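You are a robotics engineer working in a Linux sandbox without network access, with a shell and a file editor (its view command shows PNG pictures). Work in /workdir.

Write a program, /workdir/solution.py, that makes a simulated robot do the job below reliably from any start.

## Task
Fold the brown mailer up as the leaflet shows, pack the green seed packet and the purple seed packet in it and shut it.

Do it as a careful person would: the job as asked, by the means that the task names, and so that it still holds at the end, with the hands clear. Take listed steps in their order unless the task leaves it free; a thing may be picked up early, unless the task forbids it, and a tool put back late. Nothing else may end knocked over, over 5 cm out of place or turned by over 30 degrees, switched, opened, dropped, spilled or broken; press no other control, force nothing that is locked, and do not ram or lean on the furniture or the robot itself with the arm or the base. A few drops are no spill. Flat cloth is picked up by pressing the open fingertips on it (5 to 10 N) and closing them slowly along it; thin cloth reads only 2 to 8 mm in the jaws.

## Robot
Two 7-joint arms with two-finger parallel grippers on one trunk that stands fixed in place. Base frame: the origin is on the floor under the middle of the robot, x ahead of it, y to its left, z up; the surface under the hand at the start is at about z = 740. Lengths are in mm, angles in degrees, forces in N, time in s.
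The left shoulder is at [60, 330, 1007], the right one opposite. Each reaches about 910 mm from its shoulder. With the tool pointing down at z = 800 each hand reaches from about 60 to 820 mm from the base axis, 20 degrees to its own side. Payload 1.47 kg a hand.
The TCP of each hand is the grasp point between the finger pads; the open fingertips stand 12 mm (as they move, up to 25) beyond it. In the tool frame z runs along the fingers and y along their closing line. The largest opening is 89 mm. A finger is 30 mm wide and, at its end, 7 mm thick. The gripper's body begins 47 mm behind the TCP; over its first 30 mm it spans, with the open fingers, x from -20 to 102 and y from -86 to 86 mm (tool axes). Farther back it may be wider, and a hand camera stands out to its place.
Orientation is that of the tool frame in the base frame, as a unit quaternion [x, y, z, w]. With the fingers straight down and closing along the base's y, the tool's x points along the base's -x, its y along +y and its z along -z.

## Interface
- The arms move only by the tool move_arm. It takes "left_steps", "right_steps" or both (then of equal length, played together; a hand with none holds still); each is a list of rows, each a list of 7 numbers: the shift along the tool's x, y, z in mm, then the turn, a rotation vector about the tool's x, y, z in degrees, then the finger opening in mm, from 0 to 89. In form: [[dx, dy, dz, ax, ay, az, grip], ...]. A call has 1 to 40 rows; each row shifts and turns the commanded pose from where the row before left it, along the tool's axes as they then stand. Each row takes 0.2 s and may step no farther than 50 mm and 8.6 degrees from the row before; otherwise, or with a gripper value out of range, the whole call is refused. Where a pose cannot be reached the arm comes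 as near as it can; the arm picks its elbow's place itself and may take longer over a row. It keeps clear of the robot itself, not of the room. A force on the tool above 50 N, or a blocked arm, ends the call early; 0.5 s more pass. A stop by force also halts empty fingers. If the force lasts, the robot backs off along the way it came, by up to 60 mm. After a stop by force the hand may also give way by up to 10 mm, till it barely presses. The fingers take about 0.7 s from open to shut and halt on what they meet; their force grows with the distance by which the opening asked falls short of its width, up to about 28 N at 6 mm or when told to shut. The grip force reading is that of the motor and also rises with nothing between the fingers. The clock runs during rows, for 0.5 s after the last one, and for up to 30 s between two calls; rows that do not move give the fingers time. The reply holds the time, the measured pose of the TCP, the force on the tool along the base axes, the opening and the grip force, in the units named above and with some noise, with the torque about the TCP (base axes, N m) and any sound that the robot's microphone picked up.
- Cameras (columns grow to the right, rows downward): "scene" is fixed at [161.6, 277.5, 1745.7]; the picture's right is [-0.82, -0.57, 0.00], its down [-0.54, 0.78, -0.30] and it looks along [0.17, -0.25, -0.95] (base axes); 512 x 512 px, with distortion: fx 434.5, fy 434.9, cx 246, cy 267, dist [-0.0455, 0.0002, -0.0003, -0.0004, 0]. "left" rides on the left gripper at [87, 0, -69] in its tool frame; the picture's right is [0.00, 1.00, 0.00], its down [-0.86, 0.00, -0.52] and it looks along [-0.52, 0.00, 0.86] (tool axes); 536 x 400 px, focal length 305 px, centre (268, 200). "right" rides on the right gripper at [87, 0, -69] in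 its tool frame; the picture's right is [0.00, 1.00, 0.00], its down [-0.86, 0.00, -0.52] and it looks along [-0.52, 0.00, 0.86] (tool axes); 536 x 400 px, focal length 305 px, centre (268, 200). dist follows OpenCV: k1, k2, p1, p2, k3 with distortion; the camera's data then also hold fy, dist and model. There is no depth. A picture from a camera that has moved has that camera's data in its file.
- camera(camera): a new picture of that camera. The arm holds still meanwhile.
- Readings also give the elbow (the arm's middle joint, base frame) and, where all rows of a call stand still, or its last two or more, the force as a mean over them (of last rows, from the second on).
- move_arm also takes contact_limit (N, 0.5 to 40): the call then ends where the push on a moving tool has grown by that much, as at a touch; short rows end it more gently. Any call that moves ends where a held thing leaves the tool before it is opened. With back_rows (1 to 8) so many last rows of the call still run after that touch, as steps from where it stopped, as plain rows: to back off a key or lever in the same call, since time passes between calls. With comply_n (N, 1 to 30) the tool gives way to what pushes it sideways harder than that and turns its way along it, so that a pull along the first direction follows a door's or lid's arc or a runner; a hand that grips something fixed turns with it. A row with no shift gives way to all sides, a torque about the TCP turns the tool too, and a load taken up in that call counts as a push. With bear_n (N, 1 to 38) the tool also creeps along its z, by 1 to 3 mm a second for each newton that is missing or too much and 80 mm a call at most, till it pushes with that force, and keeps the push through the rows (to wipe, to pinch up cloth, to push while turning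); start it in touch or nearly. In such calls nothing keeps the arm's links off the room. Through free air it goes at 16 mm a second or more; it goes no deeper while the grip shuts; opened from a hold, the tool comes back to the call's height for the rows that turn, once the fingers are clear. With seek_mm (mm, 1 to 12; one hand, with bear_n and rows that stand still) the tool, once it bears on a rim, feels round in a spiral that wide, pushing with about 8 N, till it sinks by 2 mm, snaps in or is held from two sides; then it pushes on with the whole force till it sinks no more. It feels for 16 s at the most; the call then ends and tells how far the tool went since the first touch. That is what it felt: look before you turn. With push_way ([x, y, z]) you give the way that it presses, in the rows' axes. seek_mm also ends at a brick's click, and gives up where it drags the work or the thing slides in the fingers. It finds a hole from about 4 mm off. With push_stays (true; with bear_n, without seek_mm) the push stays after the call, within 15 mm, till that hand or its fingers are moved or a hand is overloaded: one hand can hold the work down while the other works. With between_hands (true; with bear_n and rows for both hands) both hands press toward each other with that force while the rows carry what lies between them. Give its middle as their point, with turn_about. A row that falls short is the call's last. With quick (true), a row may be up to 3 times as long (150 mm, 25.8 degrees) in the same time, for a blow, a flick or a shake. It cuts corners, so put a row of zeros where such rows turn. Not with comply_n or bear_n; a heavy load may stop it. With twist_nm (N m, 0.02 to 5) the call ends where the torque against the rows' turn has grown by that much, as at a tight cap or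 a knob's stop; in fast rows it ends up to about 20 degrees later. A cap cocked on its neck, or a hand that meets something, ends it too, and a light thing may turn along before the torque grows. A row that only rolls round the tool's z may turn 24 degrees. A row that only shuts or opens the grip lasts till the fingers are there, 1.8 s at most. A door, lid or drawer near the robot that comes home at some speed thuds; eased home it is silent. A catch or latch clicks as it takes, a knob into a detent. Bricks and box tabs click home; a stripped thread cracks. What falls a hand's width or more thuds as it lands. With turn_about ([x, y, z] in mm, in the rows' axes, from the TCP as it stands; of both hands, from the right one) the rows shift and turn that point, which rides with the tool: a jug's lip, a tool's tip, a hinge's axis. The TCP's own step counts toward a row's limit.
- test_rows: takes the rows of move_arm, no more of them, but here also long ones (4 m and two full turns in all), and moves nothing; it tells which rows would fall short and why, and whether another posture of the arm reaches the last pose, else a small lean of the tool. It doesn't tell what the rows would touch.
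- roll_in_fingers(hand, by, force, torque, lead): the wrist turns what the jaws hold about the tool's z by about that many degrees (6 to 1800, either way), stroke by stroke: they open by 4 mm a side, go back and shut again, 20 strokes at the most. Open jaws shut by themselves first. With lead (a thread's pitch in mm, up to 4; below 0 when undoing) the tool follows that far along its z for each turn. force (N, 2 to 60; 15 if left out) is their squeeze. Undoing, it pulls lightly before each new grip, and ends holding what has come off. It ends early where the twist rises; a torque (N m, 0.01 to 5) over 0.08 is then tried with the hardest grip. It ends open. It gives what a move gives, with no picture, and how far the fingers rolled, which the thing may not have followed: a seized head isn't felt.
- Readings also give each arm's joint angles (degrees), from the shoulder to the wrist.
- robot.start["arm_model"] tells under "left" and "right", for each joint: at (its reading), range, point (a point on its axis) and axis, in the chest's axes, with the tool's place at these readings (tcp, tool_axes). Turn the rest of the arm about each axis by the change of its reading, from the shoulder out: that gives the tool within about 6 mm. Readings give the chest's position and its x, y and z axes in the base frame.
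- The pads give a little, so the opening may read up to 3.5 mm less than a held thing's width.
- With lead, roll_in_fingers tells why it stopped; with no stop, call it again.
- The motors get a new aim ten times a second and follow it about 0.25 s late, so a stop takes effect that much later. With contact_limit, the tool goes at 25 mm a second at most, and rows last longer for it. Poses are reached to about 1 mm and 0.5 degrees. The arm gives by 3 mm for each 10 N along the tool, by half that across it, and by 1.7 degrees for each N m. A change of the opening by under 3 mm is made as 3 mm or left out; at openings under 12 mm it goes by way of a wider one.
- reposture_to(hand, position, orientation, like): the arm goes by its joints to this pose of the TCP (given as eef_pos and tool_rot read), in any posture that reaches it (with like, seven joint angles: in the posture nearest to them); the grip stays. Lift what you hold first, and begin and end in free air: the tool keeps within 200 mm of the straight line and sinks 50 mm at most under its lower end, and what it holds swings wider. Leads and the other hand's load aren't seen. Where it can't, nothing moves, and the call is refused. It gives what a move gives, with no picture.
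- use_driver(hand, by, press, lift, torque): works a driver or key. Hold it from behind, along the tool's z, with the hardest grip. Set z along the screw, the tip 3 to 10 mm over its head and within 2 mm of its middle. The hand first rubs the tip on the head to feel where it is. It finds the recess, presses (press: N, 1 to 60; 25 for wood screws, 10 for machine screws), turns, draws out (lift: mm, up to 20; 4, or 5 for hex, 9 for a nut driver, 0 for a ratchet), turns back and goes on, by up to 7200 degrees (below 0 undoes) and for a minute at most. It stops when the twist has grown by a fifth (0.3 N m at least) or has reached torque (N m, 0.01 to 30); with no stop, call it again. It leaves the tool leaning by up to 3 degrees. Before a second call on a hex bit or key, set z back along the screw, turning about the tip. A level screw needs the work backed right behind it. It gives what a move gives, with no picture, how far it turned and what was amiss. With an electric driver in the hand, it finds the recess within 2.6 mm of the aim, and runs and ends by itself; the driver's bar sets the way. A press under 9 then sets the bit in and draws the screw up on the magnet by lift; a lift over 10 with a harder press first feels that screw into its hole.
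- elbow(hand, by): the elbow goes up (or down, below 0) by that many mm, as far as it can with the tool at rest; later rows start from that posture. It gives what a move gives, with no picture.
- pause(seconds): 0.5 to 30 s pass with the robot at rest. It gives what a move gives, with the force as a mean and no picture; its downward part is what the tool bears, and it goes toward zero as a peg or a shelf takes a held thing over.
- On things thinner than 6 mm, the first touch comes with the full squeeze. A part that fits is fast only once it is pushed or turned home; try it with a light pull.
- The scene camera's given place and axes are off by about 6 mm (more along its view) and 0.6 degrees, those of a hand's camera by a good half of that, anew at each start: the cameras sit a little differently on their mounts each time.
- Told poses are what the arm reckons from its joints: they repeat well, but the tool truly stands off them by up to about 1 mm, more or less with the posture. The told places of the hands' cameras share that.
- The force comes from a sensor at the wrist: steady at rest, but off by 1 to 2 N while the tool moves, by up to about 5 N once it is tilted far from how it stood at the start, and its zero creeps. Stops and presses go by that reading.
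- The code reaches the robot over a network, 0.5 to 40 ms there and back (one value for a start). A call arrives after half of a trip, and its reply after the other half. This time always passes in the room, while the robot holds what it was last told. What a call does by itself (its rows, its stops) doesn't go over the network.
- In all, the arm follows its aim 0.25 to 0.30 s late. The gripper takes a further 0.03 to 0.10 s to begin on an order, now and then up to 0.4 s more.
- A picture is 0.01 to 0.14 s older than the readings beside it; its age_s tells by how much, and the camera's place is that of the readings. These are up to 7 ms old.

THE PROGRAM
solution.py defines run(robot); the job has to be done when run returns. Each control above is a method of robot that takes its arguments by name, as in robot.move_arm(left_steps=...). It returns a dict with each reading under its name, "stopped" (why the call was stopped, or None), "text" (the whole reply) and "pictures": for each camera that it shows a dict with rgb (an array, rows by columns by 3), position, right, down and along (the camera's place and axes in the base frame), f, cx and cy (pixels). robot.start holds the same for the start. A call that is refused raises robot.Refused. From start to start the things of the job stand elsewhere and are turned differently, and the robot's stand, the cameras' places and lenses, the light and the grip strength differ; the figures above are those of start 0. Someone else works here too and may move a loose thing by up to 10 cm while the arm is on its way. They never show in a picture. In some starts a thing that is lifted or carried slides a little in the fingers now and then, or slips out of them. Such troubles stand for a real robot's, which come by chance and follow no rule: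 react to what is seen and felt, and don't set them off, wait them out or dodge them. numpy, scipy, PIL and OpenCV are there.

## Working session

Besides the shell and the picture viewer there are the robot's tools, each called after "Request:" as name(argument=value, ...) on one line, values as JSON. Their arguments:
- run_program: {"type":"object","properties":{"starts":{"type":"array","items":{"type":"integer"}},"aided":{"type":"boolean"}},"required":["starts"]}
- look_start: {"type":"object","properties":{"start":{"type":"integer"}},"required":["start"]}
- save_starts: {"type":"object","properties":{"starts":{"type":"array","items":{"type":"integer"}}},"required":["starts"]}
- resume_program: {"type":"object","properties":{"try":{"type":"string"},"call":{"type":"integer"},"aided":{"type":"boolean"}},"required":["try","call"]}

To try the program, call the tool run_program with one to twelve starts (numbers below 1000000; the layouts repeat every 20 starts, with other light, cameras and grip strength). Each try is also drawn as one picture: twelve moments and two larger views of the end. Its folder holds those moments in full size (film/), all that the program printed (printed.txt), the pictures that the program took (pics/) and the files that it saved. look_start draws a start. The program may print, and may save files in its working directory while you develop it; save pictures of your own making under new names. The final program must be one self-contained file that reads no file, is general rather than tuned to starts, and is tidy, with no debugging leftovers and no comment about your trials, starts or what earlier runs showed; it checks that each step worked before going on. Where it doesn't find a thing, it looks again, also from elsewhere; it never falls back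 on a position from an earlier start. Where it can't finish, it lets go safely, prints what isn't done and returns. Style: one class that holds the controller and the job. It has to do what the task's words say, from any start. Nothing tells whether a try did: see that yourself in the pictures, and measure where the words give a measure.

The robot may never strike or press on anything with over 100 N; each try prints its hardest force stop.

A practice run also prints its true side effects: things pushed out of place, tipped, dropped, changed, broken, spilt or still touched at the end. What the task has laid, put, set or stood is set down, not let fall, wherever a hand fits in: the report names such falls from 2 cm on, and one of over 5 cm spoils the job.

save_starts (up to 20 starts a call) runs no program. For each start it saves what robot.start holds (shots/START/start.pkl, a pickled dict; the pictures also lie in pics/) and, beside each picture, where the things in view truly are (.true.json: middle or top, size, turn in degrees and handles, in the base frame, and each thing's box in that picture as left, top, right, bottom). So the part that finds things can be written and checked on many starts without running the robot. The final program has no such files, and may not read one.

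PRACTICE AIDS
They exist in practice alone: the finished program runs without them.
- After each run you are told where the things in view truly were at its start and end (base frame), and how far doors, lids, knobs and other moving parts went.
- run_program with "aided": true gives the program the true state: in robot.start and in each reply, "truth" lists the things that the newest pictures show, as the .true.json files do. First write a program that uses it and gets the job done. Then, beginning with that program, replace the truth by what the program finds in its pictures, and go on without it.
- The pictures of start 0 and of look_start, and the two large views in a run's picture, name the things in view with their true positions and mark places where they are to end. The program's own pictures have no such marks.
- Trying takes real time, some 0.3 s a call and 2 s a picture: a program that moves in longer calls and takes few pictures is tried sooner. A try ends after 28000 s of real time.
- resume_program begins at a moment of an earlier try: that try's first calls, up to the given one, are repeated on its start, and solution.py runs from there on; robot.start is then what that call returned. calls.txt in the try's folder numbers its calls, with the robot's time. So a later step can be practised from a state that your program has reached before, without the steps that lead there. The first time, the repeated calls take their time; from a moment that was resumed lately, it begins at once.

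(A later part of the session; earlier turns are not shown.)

Request:
run_program(starts=[202,203,204,206,207,208,210], aided=true)

```text
start 202: the program ran to its end; ended at 1153 s after 723 calls; force stops 0; side effects: none; picture: runs/077_start202/film.png
truly, at the start (base frame, mm): brown mailer middle [457.0, 101.0, 741.0], turned -64.0 degrees; seed packet middle [386.0, -119.0, 749.0], turned -129.0 degrees; brown mailer inside top [460.0, 102.0, 743.0], turned -64.0 degrees; seed packet middle [605.0, -161.0, 749.0], turned 127.0 degrees; brown mailer left wall top middle [395.0, 229.0, 741.0], turned to -0.0 degrees (shut 90.0, open 0.0); brown mailer left outer wall middle [409.0, 199.0, 741.0], turned to -0.0 degrees (shut 90.0, open 0.0); brown mailer left inner wall middle [380.0, 259.0, 741.0], turned to -0.0 degrees (shut 90.0, open 0.0); brown mailer left back ear middle [485.0, 221.0, 741.0], turned to 0.0 degrees (shut 90.0, open 0.0); brown mailer left front ear middle [345.0, 154.0, 741.0], turned to -0.0 degrees (shut 90.0, open 0.0); drive brush middle [536.0, -273.0, 769.0], turned -90.0 degrees; brown mailer right front ear middle [428.0, -20.0, 741.0], turned to -0.0 degrees (shut 90.0, open 0.0); brown mailer right inner wall middle [533.0, -58.0, 741.0], turned to -0.0 degrees (shut 90.0, open 0.0); brown mailer right wall top middle [518.0, -28.0, 741.0], turned to -0.0 degrees (shut 90.0, open 0.0); divider middle [495.0, 411.0, 789.0], turned 0.0 degrees; brown mailer back wall middle [528.0, 135.0, 741.0], turned to -0.0 degrees (shut 90.0, open 0.0); brown mailer front wall middle [385.0, 66.0, 741.0], turned to 0.0 degrees (shut 90.0, open 0.0)
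truly, at the end (base frame, mm): brown mailer middle [554.0, 40.0, 741.0], turned -79.0 degrees; bearing keeper middle [357.0, -456.0, 758.0], turned 0.0 degrees; bearing keeper middle [409.0, -456.0, 758.0], turned 0.0 degrees; divider middle [495.0, 411.0, 789.0], turned 0.0 degrees; splash guard middle [416.0, -590.0, 790.0], turned -90.0 degrees; corner post middle [415.0, 626.0, 801.0], turned -180.0 degrees; short slat middle [495.0, 479.0, 770.0], turned 0.0 degrees; short slat middle [495.0, 513.0, 770.0], turned 0.0 degrees; fittings board middle [385.0, -568.0, 752.0], turned -90.0 degrees; short brush middle [520.0, -341.0, 769.0], turned -90.0 degrees; short slat middle [495.0, 547.0, 770.0], turned 0.0 degrees; short slat holder middle [495.0, 479.0, 750.0], turned -90.0 degrees; brusher frame middle [557.0, -493.0, 791.0], turned -90.0 degrees; drive brush middle [536.0, -273.0, 769.0], turned -90.0 degrees; roller rest middle [520.0, -306.0, 747.0], turned -90.0 degrees; post holder middle [387.0, 707.0, 749.0], turned -90.0 degrees
truly, parts that move: brown mailer left wall top turns from 90 (shut) to 0 (open) degrees: -0 at the start, -0 to 99.3 on the way, 92.5 at the end; brown mailer left outer wall turns from 90 (shut) to 0 (open) degrees: -0 at the start, -0 to 90.6 on the way, 89.6 at the end; brown mailer left inner wall turns from 90 (shut) to 0 (open) degrees: -0 at the start, -0.1 to 109.6 on the way, 86.8 at the end; brown mailer left back ear turns from 90 (shut) to 0 (open) degrees: 0 at the start, -23.9 to 160 on the way, 89.4 at the end; brown mailer left front ear turns from 90 (shut) to 0 (open) degrees: -0 at the start, -27.8 to 166.5 on the way, 89.4 at the end; brown mailer right front ear turns from 90 (shut) to 0 (open) degrees: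 -0 at the start, -27.8 to 162.9 on the way, 89.7 at the end; brown mailer right inner wall turns from 90 (shut) to 0 (open) degrees: -0 at the start, -0 to 110.4 on the way, 86.2 at the end; brown mailer right wall top turns from 90 (shut) to 0 (open) degrees: -0 at the start, -0.7 to 99.3 on the way, 93.1 at the end
ALL DONE t=1153 cpu=36

start 203: the program ran to its end; ended at 1193 s after 748 calls; force stops 0; side effects: none; picture: runs/077_start203/film.png
truly, at the start (base frame, mm): brown mailer middle [352.0, 25.0, 741.0], turned -54.0 degrees; seed packet middle [311.0, -291.0, 749.0], turned 109.0 degrees; brown mailer inside top [355.0, 28.0, 743.0], turned -54.0 degrees; seed packet middle [497.0, -255.0, 749.0], turned 69.0 degrees; brown mailer lid middle [480.0, 118.0, 741.0], turned to -0.0 degrees (shut 90.0, open 0.0); brown mailer right lid wing middle [532.0, 46.0, 741.0], turned to 0.0 degrees (shut 90.0, open 0.0); brown mailer back wall middle [417.0, 72.0, 741.0], turned to -0.0 degrees (shut 90.0, open 0.0); brown mailer tuck flap middle [539.0, 161.0, 741.0], turned to -0.0 degrees (shut 90.0, open 0.0); brown mailer right back ear middle [472.0, -7.0, 741.0], turned to 0.0 degrees (shut 90.0, open 0.0); drive brush middle [436.0, -373.0, 769.0], turned -90.0 degrees; mailer leaflet middle [712.0, 50.0, 873.0], turned -90.0 degrees; brown mailer left lid wing middle [427.0, 190.0, 741.0], turned to 0.0 degrees (shut 90.0, open 0.0); short brush middle [420.0, -441.0, 769.0], turned -90.0 degrees; brown mailer left back ear middle [359.0, 149.0, 741.0], turned to 0.0 degrees (shut 90.0, open 0.0); roller rest middle [420.0, -406.0, 747.0], turned -90.0 degrees; brown mailer right outer wall middle [416.0, -63.0, 741.0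], turned to -0.0 degrees (shut 90.0, open 0.0)
truly, at the end (base frame, mm): brown mailer middle [463.0, -64.0, 741.0], turned -99.0 degrees; corner post middle [315.0, 526.0, 801.0], turned -180.0 degrees; short slat middle [395.0, 413.0, 770.0], turned 0.0 degrees; short slat middle [395.0, 447.0, 770.0], turned 0.0 degrees; divider middle [395.0, 311.0, 789.0], turned 0.0 degrees; short slat middle [395.0, 379.0, 770.0], turned 0.0 degrees; short brush middle [420.0, -441.0, 769.0], turned -90.0 degrees; short slat middle [395.0, 345.0, 770.0], turned 0.0 degrees; drive brush middle [436.0, -373.0, 769.0], turned -90.0 degrees; short slat holder middle [395.0, 379.0, 750.0], turned -90.0 degrees; roller rest middle [420.0, -406.0, 747.0], turned -90.0 degrees; bearing keeper middle [309.0, -556.0, 758.0], turned 0.0 degrees; bearing keeper middle [257.0, -556.0, 758.0], turned 0.0 degrees; brusher frame middle [457.0, -593.0, 791.0], turned -90.0 degrees; post holder middle [287.0, 607.0, 749.0], turned -90.0 degrees; crate floor middle [450.0, 607.0, 756.0], turned -90.0 degrees
truly, parts that move: brown mailer lid turns from 90 (shut) to 0 (open) degrees: -0 at the start, -85.8 to 91.5 on the way, 91.5 at the end; brown mailer right lid wing turns from 90 (shut) to 0 (open) degrees: 0 at the start, 0 to 161.5 on the way, 94.2 at the end; brown mailer back wall turns from 90 (shut) to 0 (open) degrees: -0 at the start, -0 to 145.4 on the way, 91 at the end; brown mailer tuck flap turns from 90 (shut) to 0 (open) degrees: -0 at the start, -0.5 to 116.7 on the way, 88.1 at the end; brown mailer right back ear turns from 90 (shut) to 0 (open) degrees: 0 at the start, -20.9 to 158.9 on the way, 90 at the end; brown mailer left lid wing turns from 90 (shut) to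 0 (open) degrees: 0 at the start, 0 to 166.1 on the way, 96.7 at the end; brown mailer left back ear turns from 90 (shut) to 0 (open) degrees: 0 at the start, -20.9 to 155.2 on the way, 89.4 at the end; brown mailer right outer wall turns from 90 (shut) to 0 (open) degrees: -0 at the start, -0.4 to 90.7 on the way, 89.6 at the end
ALL DONE t=1193 cpu=37

start 204: the program ran to its end; ended at 1124 s after 694 calls; force stops 0; side effects: none; picture: runs/077_start204/film.png
truly, at the start (base frame, mm): brown mailer middle [373.0, 126.0, 741.0], turned -78.0 degrees; seed packet middle [265.0, -90.0, 749.0], turned -85.0 degrees; brown mailer inside top [376.0, 127.0, 743.0], turned -78.0 degrees; seed packet middle [440.0, -169.0, 749.0], turned 63.0 degrees; drive brush middle [436.0, -273.0, 769.0], turned -90.0 degrees; brown mailer right inner wall middle [409.0, -46.0, 741.0], turned to -0.0 degrees (shut 90.0, open 0.0); divider middle [395.0, 411.0, 789.0], turned 0.0 degrees; brown mailer left back ear middle [429.0, 237.0, 741.0], turned to 0.0 degrees (shut 90.0, open 0.0); brown mailer right wall top middle [402.0, -13.0, 741.0], turned to -0.0 degrees (shut 90.0, open 0.0); brown mailer left lid wing middle [508.0, 246.0, 741.0], turned to 0.0 degrees (shut 90.0, open 0.0); brown mailer left outer wall middle [350.0, 233.0, 741.0], turned to -0.0 degrees (shut 90.0, open 0.0); brown mailer left wall top middle [343.0, 266.0, 741.0], turned to -0.0 degrees (shut 90.0, open 0.0); short brush middle [420.0, -341.0, 769.0], turned -90.0 degrees; brown mailer back wall middle [450.0, 143.0, 741.0], turned to -0.0 degrees (shut 90.0, open 0.0); roller rest middle [420.0, -306.0, 747.0], turned -90.0 degrees; brown mailer left inner wall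 middle [336.0, 298.0, 741.0], turned to -0.0 degrees (shut 90.0, open 0.0)
truly, at the end (base frame, mm): brown mailer middle [407.0, 114.0, 741.0], turned -71.0 degrees; seed packet middle [409.0, 115.0, 752.0], turned 109.0 degrees; brown mailer inside top [411.0, 115.0, 743.0], turned -71.0 degrees; seed packet middle [408.0, 115.0, 770.0], turned -71.0 degrees; divider middle [395.0, 411.0, 789.0], turned 0.0 degrees; short slat middle [395.0, 445.0, 770.0], turned 0.0 degrees; short slat middle [395.0, 479.0, 770.0], turned 0.0 degrees; bearing keeper middle [309.0, -456.0, 758.0], turned 0.0 degrees; bearing keeper middle [257.0, -456.0, 758.0], turned 0.0 degrees; short slat middle [395.0, 513.0, 770.0], turned 0.0 degrees; short brush middle [420.0, -341.0, 769.0], turned -90.0 degrees; splash guard middle [316.0, -590.0, 790.0], turned -90.0 degrees; short slat middle [395.0, 547.0, 770.0], turned 0.0 degrees; short slat holder middle [395.0, 479.0, 750.0], turned -90.0 degrees; corner post middle [315.0, 626.0, 801.0], turned -180.0 degrees; brusher frame middle [457.0, -493.0, 791.0], turned -90.0 degrees
truly, parts that move: brown mailer right inner wall turns from 90 (shut) to 0 (open) degrees: -0 at the start, -0 to 110.9 on the way, 87.2 at the end; brown mailer left back ear turns from 90 (shut) to 0 (open) degrees: 0 at the start, -20.1 to 155.5 on the way, 89.6 at the end; brown mailer right wall top turns from 90 (shut) to 0 (open) degrees: -0 at the start, -0.7 to 99.4 on the way, 92.1 at the end; brown mailer left lid wing turns from 90 (shut) to 0 (open) degrees: 0 at the start, 0 to 161.9 on the way, 94 at the end; brown mailer left outer wall turns from 90 (shut) to 0 (open) degrees: -0 at the start, -0 to 90.6 on the way, 89.6 at the end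; brown mailer left wall top turns from 90 (shut) to 0 (open) degrees: -0 at the start, -0 to 98 on the way, 92.5 at the end; brown mailer back wall turns from 90 (shut) to 0 (open) degrees: -0 at the start, -0 to 145.1 on the way, 91.1 at the end; brown mailer left inner wall turns from 90 (shut) to 0 (open) degrees: -0 at the start, -0 to 108.4 on the way, 86.8 at the end
pack the purple packet: the packet slipped out of the fingers
ALL DONE t=1124 cpu=37

start 206: the program ran to its end; ended at 1131 s after 696 calls; force stops 0; side effects: none; picture: runs/077_start206/film.png
truly, at the start (base frame, mm): brown mailer middle [354.0, 115.0, 741.0], turned -110.0 degrees; seed packet middle [273.0, -160.0, 749.0], turned -71.0 degrees; brown mailer inside top [358.0, 114.0, 743.0], turned -110.0 degrees; seed packet middle [501.0, -171.0, 749.0], turned -14.0 degrees; brown mailer left lid wing middle [533.0, 144.0, 741.0], turned to 0.0 degrees (shut 90.0, open 0.0); mailer leaflet middle [754.0, 92.0, 873.0], turned -83.0 degrees; brown mailer left back ear middle [461.0, 178.0, 741.0], turned to 0.0 degrees (shut 90.0, open 0.0); brown mailer lid middle [502.0, 60.0, 741.0], turned to -0.0 degrees (shut 90.0, open 0.0); brown mailer tuck flap middle [571.0, 34.0, 741.0], turned to -0.0 degrees (shut 90.0, open 0.0); brown mailer left inner wall middle [416.0, 280.0, 741.0], turned to -0.0 degrees (shut 90.0, open 0.0); brown mailer left wall top middle [404.0, 249.0, 741.0], turned to -0.0 degrees (shut 90.0, open 0.0); brown mailer left outer wall middle [392.0, 217.0, 741.0], turned to -0.0 degrees (shut 90.0, open 0.0); brown mailer back wall middle [429.0, 87.0, 741.0], turned to -0.0 degrees (shut 90.0, open 0.0); drive brush middle [436.0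, -323.0, 769.0], turned -90.0 degrees; divider middle [395.0, 361.0, 789.0], turned 0.0 degrees; short slat middle [395.0, 395.0, 770.0], turned 0.0 degrees
truly, at the end (base frame, mm): brown mailer middle [434.0, 98.0, 741.0], turned -82.0 degrees; seed packet middle [435.0, 98.0, 752.0], turned 99.0 degrees; brown mailer inside top [438.0, 99.0, 743.0], turned -82.0 degrees; seed packet middle [435.0, 97.0, 770.0], turned 99.0 degrees; divider middle [395.0, 361.0, 789.0], turned 0.0 degrees; short slat middle [395.0, 429.0, 770.0], turned 0.0 degrees; short slat middle [395.0, 395.0, 770.0], turned 0.0 degrees; short slat middle [395.0, 463.0, 770.0], turned 0.0 degrees; short brush middle [420.0, -391.0, 769.0], turned -90.0 degrees; short slat middle [395.0, 497.0, 770.0], turned 0.0 degrees; bearing keeper middle [309.0, -506.0, 758.0], turned 0.0 degrees; bearing keeper middle [257.0, -506.0, 758.0], turned 0.0 degrees; drive brush middle [436.0, -323.0, 769.0], turned -90.0 degrees; short slat holder middle [395.0, 429.0, 750.0], turned -90.0 degrees; roller rest middle [420.0, -356.0, 747.0], turned -90.0 degrees; brusher frame middle [457.0, -543.0, 791.0], turned -90.0 degrees
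truly, parts that move: brown mailer left lid wing turns from 90 (shut) to 0 (open) degrees: 0 at the start, 0 to 160.6 on the way, 93.7 at the end; brown mailer left back ear turns from 90 (shut) to 0 (open) degrees: 0 at the start, -21.1 to 155.9 on the way, 89.6 at the end; brown mailer lid turns from 90 (shut) to 0 (open) degrees: -0 at the start, -84.4 to 91.5 on the way, 91.5 at the end; brown mailer tuck flap turns from 90 (shut) to 0 (open) degrees: -0 at the start, -0 to 115.8 on the way, 88.1 at the end; brown mailer left inner wall turns from 90 (shut) to 0 (open) degrees: -0 at the start, -0 to 108.2 on the way, 86 at the end; brown mailer left wall top turns from 90 (shut) to 0 (open) degrees: -0 at the start, -0.7 to 99.3 on the way, 93.3 at the end; brown mailer left outer wall turns from 90 (shut) to 0 (open) degrees: -0 at the start, -0.1 to 90.5 on the way, 89.6 at the end; brown mailer back wall turns from 90 (shut) to 0 (open) degrees: -0 at the start, -0 to 145.5 on the way, 91.1 at the end
ALL DONE t=1131 cpu=38

start 207: the program ran to its end; ended at 1140 s after 686 calls; force stops 0; side effects: none; picture: runs/077_start207/film.png
truly, at the start (base frame, mm): brown mailer middle [341.0, 143.0, 741.0], turned -88.0 degrees; seed packet middle [246.0, -74.0, 749.0], turned -6.0 degrees; brown mailer inside top [345.0, 143.0, 743.0], turned -88.0 degrees; seed packet middle [463.0, -40.0, 749.0], turned -101.0 degrees; drive brush middle [436.0, -173.0, 769.0], turned -90.0 degrees; brown mailer right inner wall middle [348.0, -33.0, 741.0], turned to -0.0 degrees (shut 90.0, open 0.0); brown mailer right wall top middle [347.0, 0.0, 741.0], turned to -0.0 degrees (shut 90.0, open 0.0); short brush middle [420.0, -241.0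, 769.0], turned -90.0 degrees; brown mailer left back ear middle [416.0, 242.0, 741.0], turned to 0.0 degrees (shut 90.0, open 0.0); roller rest middle [420.0, -206.0, 747.0], turned -90.0 degrees; brown mailer left outer wall middle [337.0, 252.0, 741.0], turned to -0.0 degrees (shut 90.0, open 0.0); brown mailer left wall top middle [336.0, 286.0, 741.0], turned to -0.0 degrees (shut 90.0, open 0.0); brown mailer right outer wall middle [345.0, 34.0, 741.0], turned to -0.0 degrees (shut 90.0, open 0.0); brown mailer left inner wall middle [335.0, 319.0, 741.0], turned to -0.0 degrees (shut 90.0, open 0.0); brown mailer right back ear middle [423.0, 50.0, 741.0], turned to 0.0 degrees (shut 90.0, open 0.0); brown mailer left lid wing middle [495.0, 238.0, 741.0], turned to 0.0 degrees (shut 90.0, open 0.0)
truly, at the end (base frame, mm): brown mailer middle [403.0, 116.0, 741.0], turned -70.0 degrees; seed packet middle [406.0, 116.0, 752.0], turned 110.0 degrees; brown mailer inside top [407.0, 118.0, 743.0], turned -70.0 degrees; seed packet middle [404.0, 118.0, 770.0], turned 109.0 degrees; splash guard middle [316.0, -490.0, 790.0], turned -90.0 degrees; divider middle [395.0, 511.0, 789.0], turned 0.0 degrees; bearing keeper middle [309.0, -356.0, 758.0], turned 0.0 degrees; bearing keeper middle [257.0, -356.0, 758.0], turned 0.0 degrees; brusher frame middle [457.0, -393.0, 791.0], turned -90.0 degrees; fittings board middle [285.0, -468.0, 752.0], turned -90.0 degrees; short slat middle [395.0, 545.0, 770.0], turned 0.0 degrees; short slat middle [395.0, 579.0, 770.0], turned 0.0 degrees; brown mailer left wall top middle [378.0, 187.0, 802.0], turned to 93.2 degrees (shut 90.0, open 0.0); short brush middle [420.0, -241.0, 769.0], turned -90.0 degrees; short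 slat middle [395.0, 613.0, 770.0], turned 0.0 degrees; short slat holder middle [395.0, 579.0, 750.0], turned -90.0 degrees
truly, parts that move: brown mailer right inner wall turns from 90 (shut) to 0 (open) degrees: -0 at the start, -0.1 to 114.1 on the way, 87.5 at the end; brown mailer right wall top turns from 90 (shut) to 0 (open) degrees: -0 at the start, -0 to 99.5 on the way, 91.8 at the end; brown mailer left back ear turns from 90 (shut) to 0 (open) degrees: 0 at the start, -26.4 to 158.8 on the way, 89.4 at the end; brown mailer left outer wall turns from 90 (shut) to 0 (open) degrees: -0 at the start, -0.1 to 90.5 on the way, 89.6 at the end; brown mailer left wall top turns from 90 (shut) to 0 (open) degrees: -0 at the start, -0.7 to 99.3 on the way, 93.2 at the end; brown mailer right outer wall turns from 90 (shut) to 0 (open) degrees: -0 at the start, -0 to 90.5 on the way, 89.5 at the end; brown mailer left inner wall turns from 90 (shut) to 0 (open) degrees: -0 at the start, -0 to 110.3 on the way, 86.1 at the end; brown mailer right back ear turns from 90 (shut) to 0 (open) degrees: 0 at the start, -26.4 to 156.4 on the way, 89.4 at the end
ALL DONE t=1140 cpu=36

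start 208: the program ran to its end; ended at 1110 s after 687 calls; force stops 0; side effects: none; picture: runs/077_start208/film.png
truly, at the start (base frame, mm): brown mailer middle [431.0, 212.0, 741.0], turned -83.0 degrees; seed packet middle [424.0, -56.0, 749.0], turned -110.0 degrees; brown mailer inside top [435.0, 212.0, 743.0], turned -83.0 degrees; seed packet middle [561.0, -26.0, 749.0], turned -49.0 degrees; drive brush middle [486.0, -173.0, 769.0], turned -90.0 degrees; short brush middle [470.0, -241.0, 769.0], turned -90.0 degrees; roller rest middle [470.0, -206.0, 747.0], turned -90.0 degrees; brown mailer right inner wall middle [452.0, 37.0, 741.0], turned to -0.0 degrees (shut 90.0, open 0.0); brown mailer left wall top middle [414.0, 353.0, 741.0], turned to -0.0 degrees (shut 90.0, open 0.0); brown mailer left outer wall middle [418.0, 320.0, 741.0], turned to -0.0 degrees (shut 90.0, open 0.0); brown mailer left inner wall middle [410.0, 386.0, 741.0], turned to -0.0 degrees (shut 90.0, open 0.0); divider middle [445.0, 511.0, 789.0], turned 0.0 degrees; brown mailer right wall top middle [448.0, 70.0, 741.0], turned to -0.0 degrees (shut 90.0, open 0.0); brown mailer left front ear middle [342.0, 298.0, 741.0], turned to -0.0 degrees (shut 90.0, open 0.0); brown mailer left back ear middle [497.0, 316.0, 741.0], turned to 0.0 degrees (shut 90.0, open 0.0); brown mailer right outer wall middle [444.0, 103.0, 741.0], turned to -0.0 degrees (shut 90.0, open 0.0)
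truly, at the end (base frame, mm): brown mailer middle [433.0, 99.0, 741.0], turned -83.0 degrees; seed packet middle [434.0, 99.0, 752.0], turned -83.0 degrees; brown mailer inside top [437.0, 100.0, 743.0], turned -83.0 degrees; seed packet middle [435.0, 99.0, 770.0], turned 97.0 degrees; splash guard middle [366.0, -490.0, 790.0], turned -90.0 degrees; bearing keeper middle [307.0, -356.0, 758.0], turned 0.0 degrees; divider middle [445.0, 511.0, 789.0], turned 0.0 degrees; bearing keeper middle [359.0, -356.0, 758.0], turned 0.0 degrees; fittings board middle [335.0, -468.0, 752.0], turned -90.0 degrees; short slat middle [445.0, 545.0, 770.0], turned 0.0 degrees; brusher frame middle [507.0, -393.0, 791.0], turned -90.0 degrees; short slat middle [445.0, 579.0, 770.0], turned 0.0 degrees; short slat middle [445.0, 613.0, 770.0], turned 0.0 degrees; brown mailer left wall top middle [423.0, 174.0, 802.0], turned to 92.6 degrees (shut 90.0, open 0.0); short brush middle [470.0, -241.0, 769.0], turned -90.0 degrees; short slat holder middle [445.0, 579.0, 750.0], turned -90.0 degrees
truly, parts that move: brown mailer right inner wall turns from 90 (shut) to 0 (open) degrees: -0 at the start, -0 to 112 on the way, 88.1 at the end; brown mailer left wall top turns from 90 (shut) to 0 (open) degrees: -0 at the start, -0.1 to 99.4 on the way, 92.6 at the end; brown mailer left outer wall turns from 90 (shut) to 0 (open) degrees: -0 at the start, -0 to 90.5 on the way, 89.6 at the end; brown mailer left inner wall turns from 90 (shut) to 0 (open) degrees: -0 at the start, -0 to 111.6 on the way, 86.8 at the end; brown mailer right wall top turns from 90 (shut) to 0 (open) degrees: -0 at the start, -0.7 to 98.8 on the way, 91.2 at the end; brown mailer left front ear turns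 from 90 (shut) to 0 (open) degrees: -0 at the start, -27.9 to 164.8 on the way, 90 at the end; brown mailer left back ear turns from 90 (shut) to 0 (open) degrees: 0 at the start, -20.8 to 159.2 on the way, 90 at the end; brown mailer right outer wall turns from 90 (shut) to 0 (open) degrees: -0 at the start, -0.1 to 90.6 on the way, 89.5 at the end
  [507] travel<pack: stopped=stopped in row 17 (right hand): the held thing left the tool; the commanded pose is now the measured one heard: thud 
pack the purple packet: the packet slipped out of the fingers
ALL DONE t=1110 cpu=41

start 210: the program ran to its end; ended at 1113 s after 703 calls; force stops 0; side effects: none; picture: runs/077_start210/film.png
truly, at the start (base frame, mm): brown mailer middle [436.0, 16.0, 741.0], turned -103.0 degrees; seed packet middle [452.0, -254.0, 749.0], turned 145.0 degrees; brown mailer inside top [440.0, 15.0, 743.0], turned -103.0 degrees; seed packet middle [622.0, -222.0, 749.0], turned 75.0 degrees; brown mailer left outer wall middle [461.0, 122.0, 741.0], turned to -0.0 degrees (shut 90.0, open 0.0); brown mailer left wall top middle [468.0, 155.0, 741.0], turned to -0.0 degrees (shut 90.0, open 0.0); brown mailer left inner wall middle [476.0, 188.0, 741.0], turned to -0.0 degrees (shut 90.0, open 0.0); brown mailer left front ear middle [382.0, 128.0, 741.0], turned to -0.0 degrees (shut 90.0, open 0.0); divider middle [495.0, 311.0, 789.0], turned 0.0 degrees; brown mailer left back ear middle [534.0, 92.0, 741.0], turned to 0.0 degrees (shut 90.0, open 0.0); brown mailer front wall middle [359.0, 34.0, 741.0], turned to 0.0 degrees (shut 90.0, open 0.0); brown mailer back wall middle [513.0, -2.0, 741.0], turned to -0.0 degrees (shut 90.0, open 0.0);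 short slat middle [495.0, 345.0, 770.0], turned 0.0 degrees; brown mailer left lid wing middle [609.0, 67.0, 741.0], turned to 0.0 degrees (shut 90.0, open 0.0); short slat middle [495.0, 379.0, 770.0], turned 0.0 degrees; brown mailer lid middle [589.0, -20.0, 741.0], turned to -0.0 degrees (shut 90.0, open 0.0)
truly, at the end (base frame, mm): brown mailer middle [603.0, 43.0, 741.0], turned -109.0 degrees; seed packet middle [603.0, 44.0, 752.0], turned -110.0 degrees; brown mailer inside top [607.0, 41.0, 743.0], turned -109.0 degrees; seed packet middle [602.0, 44.0, 770.0], turned 70.0 degrees; brown mailer left lid wing middle [646.0, 96.0, 848.0], turned to 96.5 degrees (shut 90.0, open 0.0); brown mailer tuck flap middle [642.0, 29.0, 924.0], turned to -0.0 degrees (shut 90.0, open 0.0); brown mailer left wall top middle [627.0, 114.0, 802.0], turned to 92.1 degrees (shut 90.0, open 0.0); brown mailer lid middle [646.0, 28.0, 850.0], turned to 3.2 degrees (shut 90.0, open 0.0); brown mailer front wall middle [556.0, 59.0, 772.0], turned to 89.3 degrees (shut 90.0, open 0.0); brown mailer left outer wall middle [628.0, 117.0, 772.0], turned to 89.5 degrees (shut 90.0, open 0.0); brown mailer right lid wing middle [604.0, -27.0, 848.0], turned to 93.6 degrees (shut 90.0, open 0.0); brown mailer right wall top middle [578.0, -29.0, 802.0], turned to 91.3 degrees (shut 90.0, open 0.0); brown mailer back wall middle [649.0, 27.0, 772.0], turned to 90.2 degrees (shut 90.0, open 0.0); brown mailer right front ear middle [552.0, -19.0, 771.0], turned to 89.4 degrees (shut 90.0, open 0.0); brown mailer right inner wall middle [580.0, -25.0, 773.0], turned to 88.0 degrees (shut 90.0, open 0.0); brown mailer right back ear middle [604.0, -37.0, 770.0], turned to 89.4 degrees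 (shut 90.0, open 0.0)
truly, parts that move: brown mailer left outer wall turns from 90 (shut) to 0 (open) degrees: -0 at the start, -0 to 90.5 on the way, 89.5 at the end; brown mailer left wall top turns from 90 (shut) to 0 (open) degrees: -0 at the start, -0 to 99.3 on the way, 92.1 at the end; brown mailer left inner wall turns from 90 (shut) to 0 (open) degrees: -0 at the start, -0.1 to 109.9 on the way, 87.2 at the end; brown mailer left front ear turns from 90 (shut) to 0 (open) degrees: -0 at the start, -26.4 to 163 on the way, 89.4 at the end; brown mailer left back ear turns from 90 (shut) to 0 (open) degrees: 0 at the start, -24.6 to 160 on the way, 89.4 at the end; brown mailer front wall turns from 90 (shut) to 0 (open) degrees: 0 at the start, 0 to 145.8 on the way, 89.3 at the end; brown mailer back wall turns from 90 (shut) to 0 (open) degrees: -0 at the start, -0 to 146.8 on the way, 90.2 at the end; brown mailer left lid wing turns from 90 (shut) to 0 (open) degrees: 0 at the start, 0 to 166.3 on the way, 96.5 at the end
shut the lid: the left hand finds no free way
shut the lid: the left hand met something in its way
shut the lid: the left hand met something in its way
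  [681] l FAILS q=0.00 at [565.6  41.9   3.6] err [-12.4  -3.1   7.6] F=0/-0 LWi=93/96 L=2/2
shut the lid: the left hand met something in its way
shut the lid: the left hand met something in its way
GAVE UP
```

```bash
cd /workdir; sed -n '/== 7/,$p' runs/077_start210/notes.txt | cut -c1-200; echo; sed -n '/== 7/,/== 9/p' runs/077_start208/notes.txt | cut -c1-200;  sed -n '/== 8/,/== 9/p' runs/077_start204/notes.txt | cut -c1-200
```

```text
== 7 pack the green packet call 476 t=772 cpu=24
  [476] bring [537.8  -8.   30.3] -> [550.  -5.  50.] by ['right']
  [487] l sees q=0.71 at [548.2  -6.4  49.8] err [ 0.2 -1.4 -0.2] 
  [496] l sees q=0.74 at [547.8  -6.5  49.8] err [-0.2 -0.5 -0.2] 
  [505] in hand [-2.9  3.2] [(452.0, -254.0, 749.0, 235.0, 0), (622.0, -222.0, 749.0, 165.0, 0)]
  [508] l sees q=0.74 at [547.9  -6.4  49.8] err [-0.1 -0.4 -0.2] 
  [514] in hand [-5.3  4.1] [(673.0, -113.0, 776.0, 50.0, 0), (622.0, -222.0, 749.0, 165.0, 0)]
  [518] r sees q=0.59 at [549.8  -4.9  50. ] err [1.8 1.1 0. ] 
  [520] in hand [-6.3  5. ] [(539.0, -19.0, 832.0, 50.0, 0), (622.0, -222.0, 749.0, 165.0, 0)]
  [529] r sees q=0.81 at [549.2  -4.4  49.5] err [ 0.2  0.6 -0.5] 
== 8 pack the purple packet call 533 t=852 cpu=26
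  [539] l sees q=0.75 at [548.5  -6.1  49.8] err [-0.5 -1.1 -0.2] 
  [549] in hand [-2.2  4.3] [(549.0, -5.0, 752.0, 50.0, 0), (623.0, -221.0, 749.0, 165.0, 0)]
  [552] l sees q=0.75 at [548.7  -5.9  49.8] err [-0.3 -0.9 -0.2] 
  [559] in hand [1.1 8.6] [(549.0, -5.0, 752.0, 50.0, 0), (674.0, -114.0, 777.0, 230.0, 0)]
  [563] r sees q=0.57 at [550.5  -4.8  50. ] err [1.5 0.2 0. ] 
  [565] in hand [-3.9  6.6] [(549.0, -5.0, 752.0, 50.0, 0), (542.0, -14.0, 835.0, 230.0, 1)]
  [575] r sees q=0.78 at [549.6  -4.5  49.6] err [ 0.6  0.5 -0.4] 
== 9 fold the first wing call 579 t=922 cpu=28
  [579] bring [549.6  -4.5  49.6] -> [550.  40.  10.] by ['right']
  [583] r sees q=0.68 at [547.8  -4.6  49.8] err [-1.2  0.4 -0.2] 
  [598] l sees q=0.79 at [550.9  38.9  11.1] err [ 0.9 -1.1  1.1] 
  [613] r sees q=0.79 at [552.6  41.2  10.6] err [ 0.6  0.2 -0.4] 
  [622] r sees q=0.87 at [553.4  41.3  11.4] err [0.4 0.3 0.4] L=-2/-1
== 10 shut the lid call 623 t=995 cpu=31
  [641] l sees q=0.88 at [553.6  40.   11.9] err [ 0.6 -1.   0.9] 
  [650] l sees q=0.56 at [554.7  39.4  10.6] err [ 0.7 -2.6 -0.4] L=-19/-1 LWi=90/96
shut the lid: the left hand finds no free way
     travel:899 < crease_flap:1963 < shut:1936 [650]
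  [652] draw_out<back_off<back_off: stopped=stopped in row 4 (right hand): the held thing left the tool; the commanded pose is now the measured one  
  [659] l sees q=0.89 at [555.5  40.   12.4] err [ 1.5 -2.   1.4] F=0/-0 L=-2/-1
  [659] bring [555.5  40.   12.4] -> [550.  85.  10.] by ['left']
  [663] l sees q=0.77 at [554.1  39.5  11.7] err [ 0.1 -2.5  0.7] 
shut the lid: the left hand met something in its way
     ease:795 < pinch:1444 < bring:1468 < bring:2182 < station:1401 < shut:1925 [664]
  [670] l sees q=0.60 at [565.6  41.9   3.6] err [-1.4 -2.1 -0.4] F=0/-0 LWi=92/96 L=-5/1
  [670] bring [565.6  41.9   3.6] -> [550.  85.  10.] by ['left']
  [674] l sees q=0.70 at [565.9  41.8   3.9] err [-1.1 -2.2 -0.1] LWi=93/96
shut the lid: the left hand met something in its way
     ease:795 < pinch:1444 < bring:1468 < bring:2182 < station:1401 < shut:1925 [675]
  [681] l FAILS q=0.00 at [565.6  41.9   3.6] err [-12.4  -3.1   7.6] F=0/-0 LWi=93/96 L=2/2
  [685] l sees q=0.86 at [578.5  43.6  -4. ] err [ 0.5 -1.4  0. ] F=2/-0 L=2/2
  [685] bring [578.5  43.6  -4. ] -> [550.  85.  10.] by ['left']
  [689] l sees q=0.69 at [577.2  43.5  -4.2] err [-0.8 -1.5 -0.2] 
shut the lid: the left hand met something in its way
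     ease:795 < pinch:1444 < bring:1468 < bring:2182 < station:1401 < shut:1925 [690]
  [696] l sees q=0.74 at [589.9  44.1 -11.8] err [-1.1 -0.9  0.2] F=0/-0 L=4/4
  [696] bring [589.9  44.1 -11.8] -> [520.  25.   0.] by ['left']
  [700] l sees q=0.65 at [589.5  43.3 -11.7] err [-1.5 -1.7  0.3] 
shut the lid: the left hand met something in its way
     ease:795 < pinch:1444 < bring:1468 < bring:2182 < station:1401 < shut:1925 [701]
GAVE UP

== 7 pack the green packet call 438 t=715 cpu=26
  [447] l sees q=0.78 at [429.1 206.  -40.1] err [-0.9 -1.  -0.1] 
  [456] in hand [-0.3  2. ] [(425.0, -56.0, 749.0, -20.0, 0), (561.0, -26.0, 749.0, 41.0, 0)]
  [459] l sees q=0.79 at [429.1 206.  -40.1] err [-0.9 -1.  -0.1] 
  [465] in hand [-0.3  2. ] [(324.0, 79.0, 777.0, -40.0, 0), (561.0, -26.0, 749.0, 41.0, 0)]
  [469] r sees q=0.58 at [427.  208.  -40.2] err [-3.   1.  -0.2] 
  [471] in hand [-0.8  2.1] [(422.0, 212.0, 831.0, -40.0, 0), (561.0, -26.0, 749.0, 41.0, 0)]
  [480] r sees q=0.84 at [428.3 207.  -40.4] err [-1.7 -1.  -0.4] 
== 8 pack the purple packet call 484 t=779 cpu=27
  [490] l sees q=0.75 at [429.2 205.7 -40. ] err [-0.8 -2.3  0. ] 
  [500] in hand [ 1.1 10.4] [(430.0, 206.0, 752.0, -41.0, 0), (561.0, -25.0, 749.0, 41.0, 0)]
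  [503] l sees q=0.78 at [429.2 205.6 -40. ] err [-0.8 -2.4  0. ] 
  [507] travel<pack: stopped=stopped in row 17 (right hand): the held thing left the tool; the commanded pose is now the measured one heard: thud 
pack the purple packet: the packet slipped out of the fingers
     after_stop:771 < move:760 < move:2158 < travel:892 < pack:1868 [507]
  [519] l sees q=0.75 at [429.1 205.7 -40. ] err [-0.9 -2.3  0. ] 
  [523] l sees q=0.74 at [429.2 205.9 -40.1] err [-0.8 -2.1 -0.1] 
  [543] in hand [-0.1  2.6] [(430.0, 206.0, 752.0, -41.0, 0), (487.0, 2.0, 749.0, 72.0, 0)]
  [546] l sees q=0.79 at [429.1 205.8 -40. ] err [-0.9 -2.2  0. ] 
  [552] in hand [ 2.4 10.6] [(430.0, 206.0, 752.0, -41.0, 0), (323.0, 80.0, 777.0, 140.0, 1)]
  [556] r sees q=0.60 at [426.9 208.3 -40.2] err [-3.1  0.3 -0.2] 
  [558] in hand [ 2.8 11.7] [(430.0, 206.0, 752.0, -41.0, 0), (422.0, 212.0, 839.0, 140.0, 0)]
  [567] r sees q=0.84 at [428.3 207.1 -40.4] err [-1.7 -0.9 -0.4] 
== 9 fold the first wing call 571 t=904 cpu=31
== 8 pack the purple packet call 501 t=806 cpu=24
  [507] l sees q=0.85 at [398.7 205.5  -9.8] err [-0.3  0.5  0.2] 
  [517] in hand [-2.5  3.9] [(401.0, 205.0, 752.0, 170.0, 0), (440.0, -169.0, 749.0, 153.0, 0)]
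  [520] l sees q=0.86 at [398.7 205.5  -9.9] err [-0.3  0.5  0.1] 
  [524] travel<pack: stopped=stopped in row 8 (right hand): the held thing left the tool; the commanded pose is now the measured one  
pack the purple packet: the packet slipped out of the fingers
     after_stop:771 < move:760 < move:2158 < travel:892 < pack:1868 [524]
  [536] l sees q=0.88 at [399.1 205.2  -9.7] err [0.1 0.2 0.3] 
  [540] l sees q=0.86 at [399.1 205.4  -9.7] err [0.1 0.4 0.3] 
  [560] in hand [-0.9  4.7] [(401.0, 205.0, 752.0, 170.0, 0), (407.0, -74.0, 749.0, 162.0, 0)]
  [563] l sees q=0.87 at [399.2 205.4  -9.7] err [0.2 0.4 0.3] 
  [569] in hand [-2.6  3.1] [(401.0, 205.0, 752.0, 170.0, 0), (368.0, 44.0, 778.0, -10.0, 0)]
  [573] r sees q=0.62 at [402.5 204.7 -10.4] err [ 3.5 -0.3 -0.4] 
  [575] in hand [-2.8  3.3] [(401.0, 205.0, 752.0, 170.0, 0), (382.0, 209.0, 831.0, -10.0, 0)]
  [584] r sees q=0.87 at [399.4 205.9 -10.1] err [ 0.4 -0.1 -0.1] 
== 9 fold the first wing call 588 t=925 cpu=27
```

View /workdir/runs/077_start210/film.png

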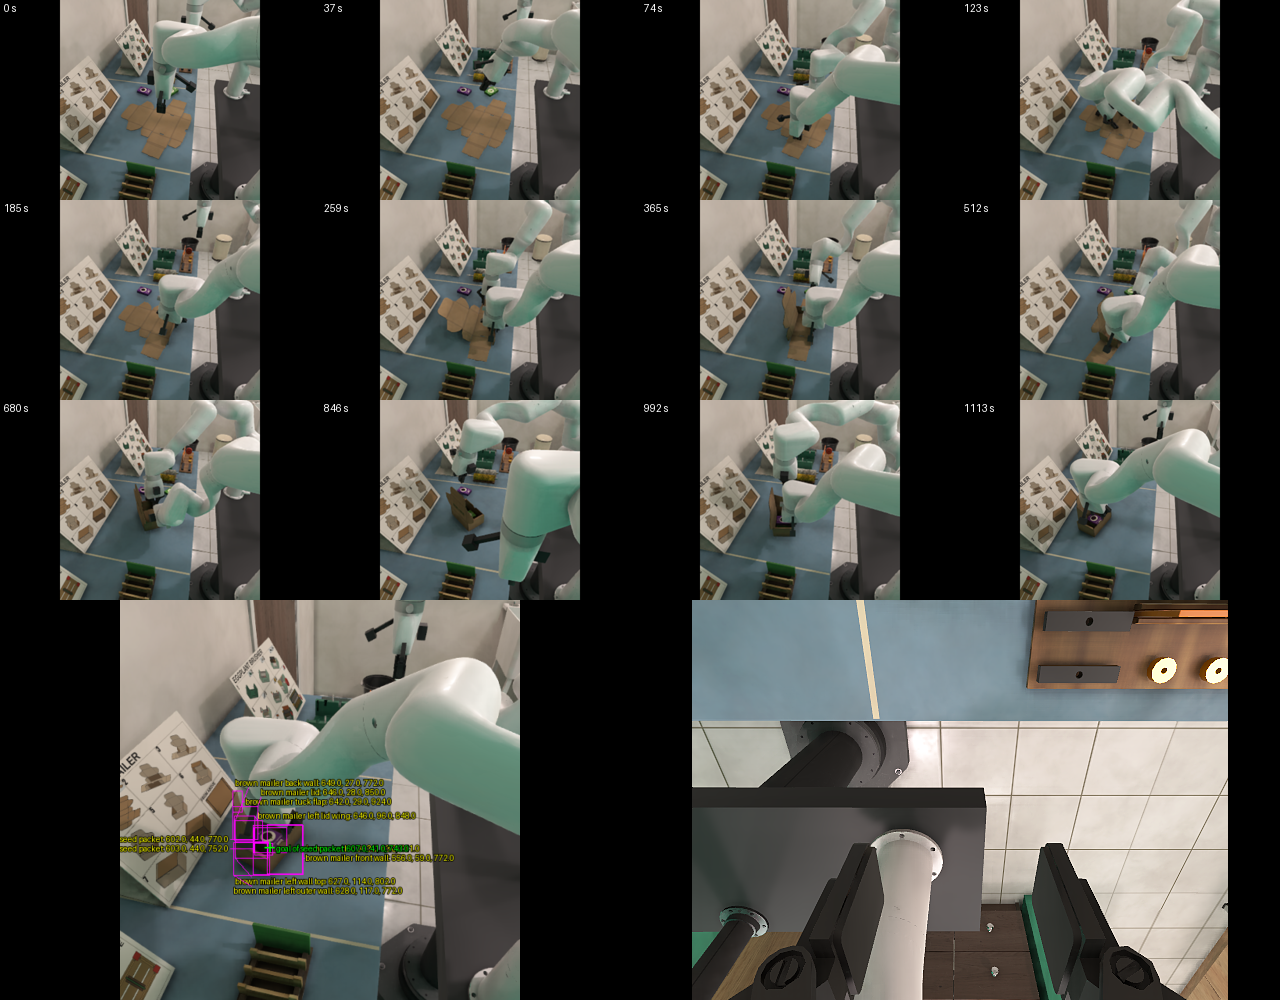

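```bash
cd /workdir; cat dev/vis.py | head -40; cat dev/scanb.py; python dev/vis.py 077_start210 641 650 659 670
```

```text
"""vis.py RUN N [N...] [crop=..]: overlays (green truth, red state before) on saved pictures"""
exec(open('/workdir/dev/dry2.py').read())
def records(run):
    d=glob.glob(f'/workdir/runs/{run}*')[0]; R=pickle.load(open(d+'/seen.pkl','rb'))
    files=sorted(f for f in glob.glob(d+'/pics/*.png') if '/000_' not in f); byn={int(f.split('/')[-1].split('_')[0]):f for f in files}
    files=[byn[k] for k in sorted(byn)]
    for r,f in zip(R,files[-len(R):]): r['file']=f
    return {r['n']:r for r in R}
C=starter(0)
def load(r):
    for k in ('place','angles','mount','white','table','packets','packed','load'): setattr(C,k,pickle.loads(pickle.dumps(r[k])))
    d=json.load(open(r['file'][:-4]+'.json'))
    return C.develop(dict(d,rgb=cv2.imread(r['file'])[...,::-1],hand=r['hand'],hands=r['hands'],axes=np.array([d['right'],d['down'],d['along']])))
def true_state(r):
    t=r['truth']; return (t['place'] if t['place'] is not None else r['place']), {**r['angles'],**t['angles']}
def draw(v,states,k=3,crop=None):
    im=cv2.resize(np.ascontiguousarray(v['rgb'][...,::-1]),None,fx=k,fy=k,interpolation=cv2.INTER_CUBIC)
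    for (place,angles),col in states:
        _,_,px,n,free=C.edges(v,C.shape(place,angles))
        for p,f in zip(px,free): cv2.circle(im,tuple(np.int32((p+.5)*k)),2,col if f else tuple(255 if i==0 else c for i,c in enumerate(col)),-1)
    if crop is not None:
        p=C.project(v,C.world((vec(*crop[:3]),np.eye(3),0),states[0][0][0])[0])*k; h=int(crop[3]*k)
        im=cv2.getRectSubPix(im,(2*h,2*h),tuple(map(float,p)))
    return im
if __name__=='__main__':
    o=dict(a.split('=') for a in sys.argv[2:] if '=' in a); R=records(sys.argv[1]); ims=[]
    for n in [int(a) for a in sys.argv[2:] if '=' not in a]:
        v=load(R[n]); crop=eval(o['crop']) if 'crop' in o else None; k=float(o.get('k',3 if crop else 1.4))
        ims.append(draw(v,[(true_state(R[n]),(0,255,0))],k,crop))
        if 'raw' in o: ims.append(draw(v,[(true_state(R[n]),(0,255,0))][:1] and [((true_state(R[n])[0],true_state(R[n])[1]),(0,255,0))],k,crop) if 0 else cv2.getRectSubPix(cv2.resize(np.ascontiguousarray(v['rgb'][...,::-1]),None,fx=k,fy=k,interpolation=cv2.INTER_CUBIC),ims[-1].shape[1::-1],tuple(map(float,C.project(v,C.world((vec(*crop[:3]),np.eye(3),0),true_state(R[n])[0])[0])*k))))
    cols=int(o.get('cols',2)); ims+= [ims[0]*0]*(-len(ims)%cols)
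    cv2.imwrite('/tmp/m.png',np.vstack([np.hstack(ims[i:i+cols]) for i in range(0,len(ims),cols)]))
"""scanb.py RUN...: replays all glances with folds, prints those off by > 6 degrees"""
import sys; RUNS=[a for a in sys.argv[1:] if '=' not in a]; O=dict(a.split('=') for a in sys.argv[1:] if '=' in a); __name__='x'
exec(open('/workdir/dev/vis.py').read())
import collections
FCAP,FOFF,AREA,PRIOR=eval(O.get('p','2,0.3,20,0.01'))
stat=collections.defaultdict(list)
for run in RUNS:
    for n,r in records(run).items():
        if run[:3]=='052' and n>577: continue
        if not r.get('folds') or not r['truth']['angles']: continue
        v=load(r); C.snap=lambda h: v; C.note_packets=lambda x: None
        t=r['truth']['angles']
        if 'clean' in O: C.angles.update({k:a for k,a in t.items() if abs(C.angles[k]-a)>12 and k not in [f[0] for f in r['folds']]})
        if 'clean' in O and 'flap' in t and abs(C.angles['flap']-t['flap'])>12: C.angles['flap']=64.
        ok=C.glance(r['hand'],*r['folds'])
        for name,lo,hi in r['folds']:
            if name in t and lo-3<=t[name]<=hi+3:
                e=C.angles[name]-t[name]; stat[name.replace('left ','').replace('right ','')].append(e)
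                if 'v' in O and (abs(e)>6 or not ok): print(run,n,name,f"prior {r['angles'][name]:.0f} got {C.angles[name]:.0f} true {t[name]:.0f}",'' if ok else 'FAIL')
print(O.get('p'),' | '.join(f'{k} {(np.abs(e)>6).sum()}/{len(e)} {np.median(np.abs(e)):.1f}' for k,e in stat.items()))
```

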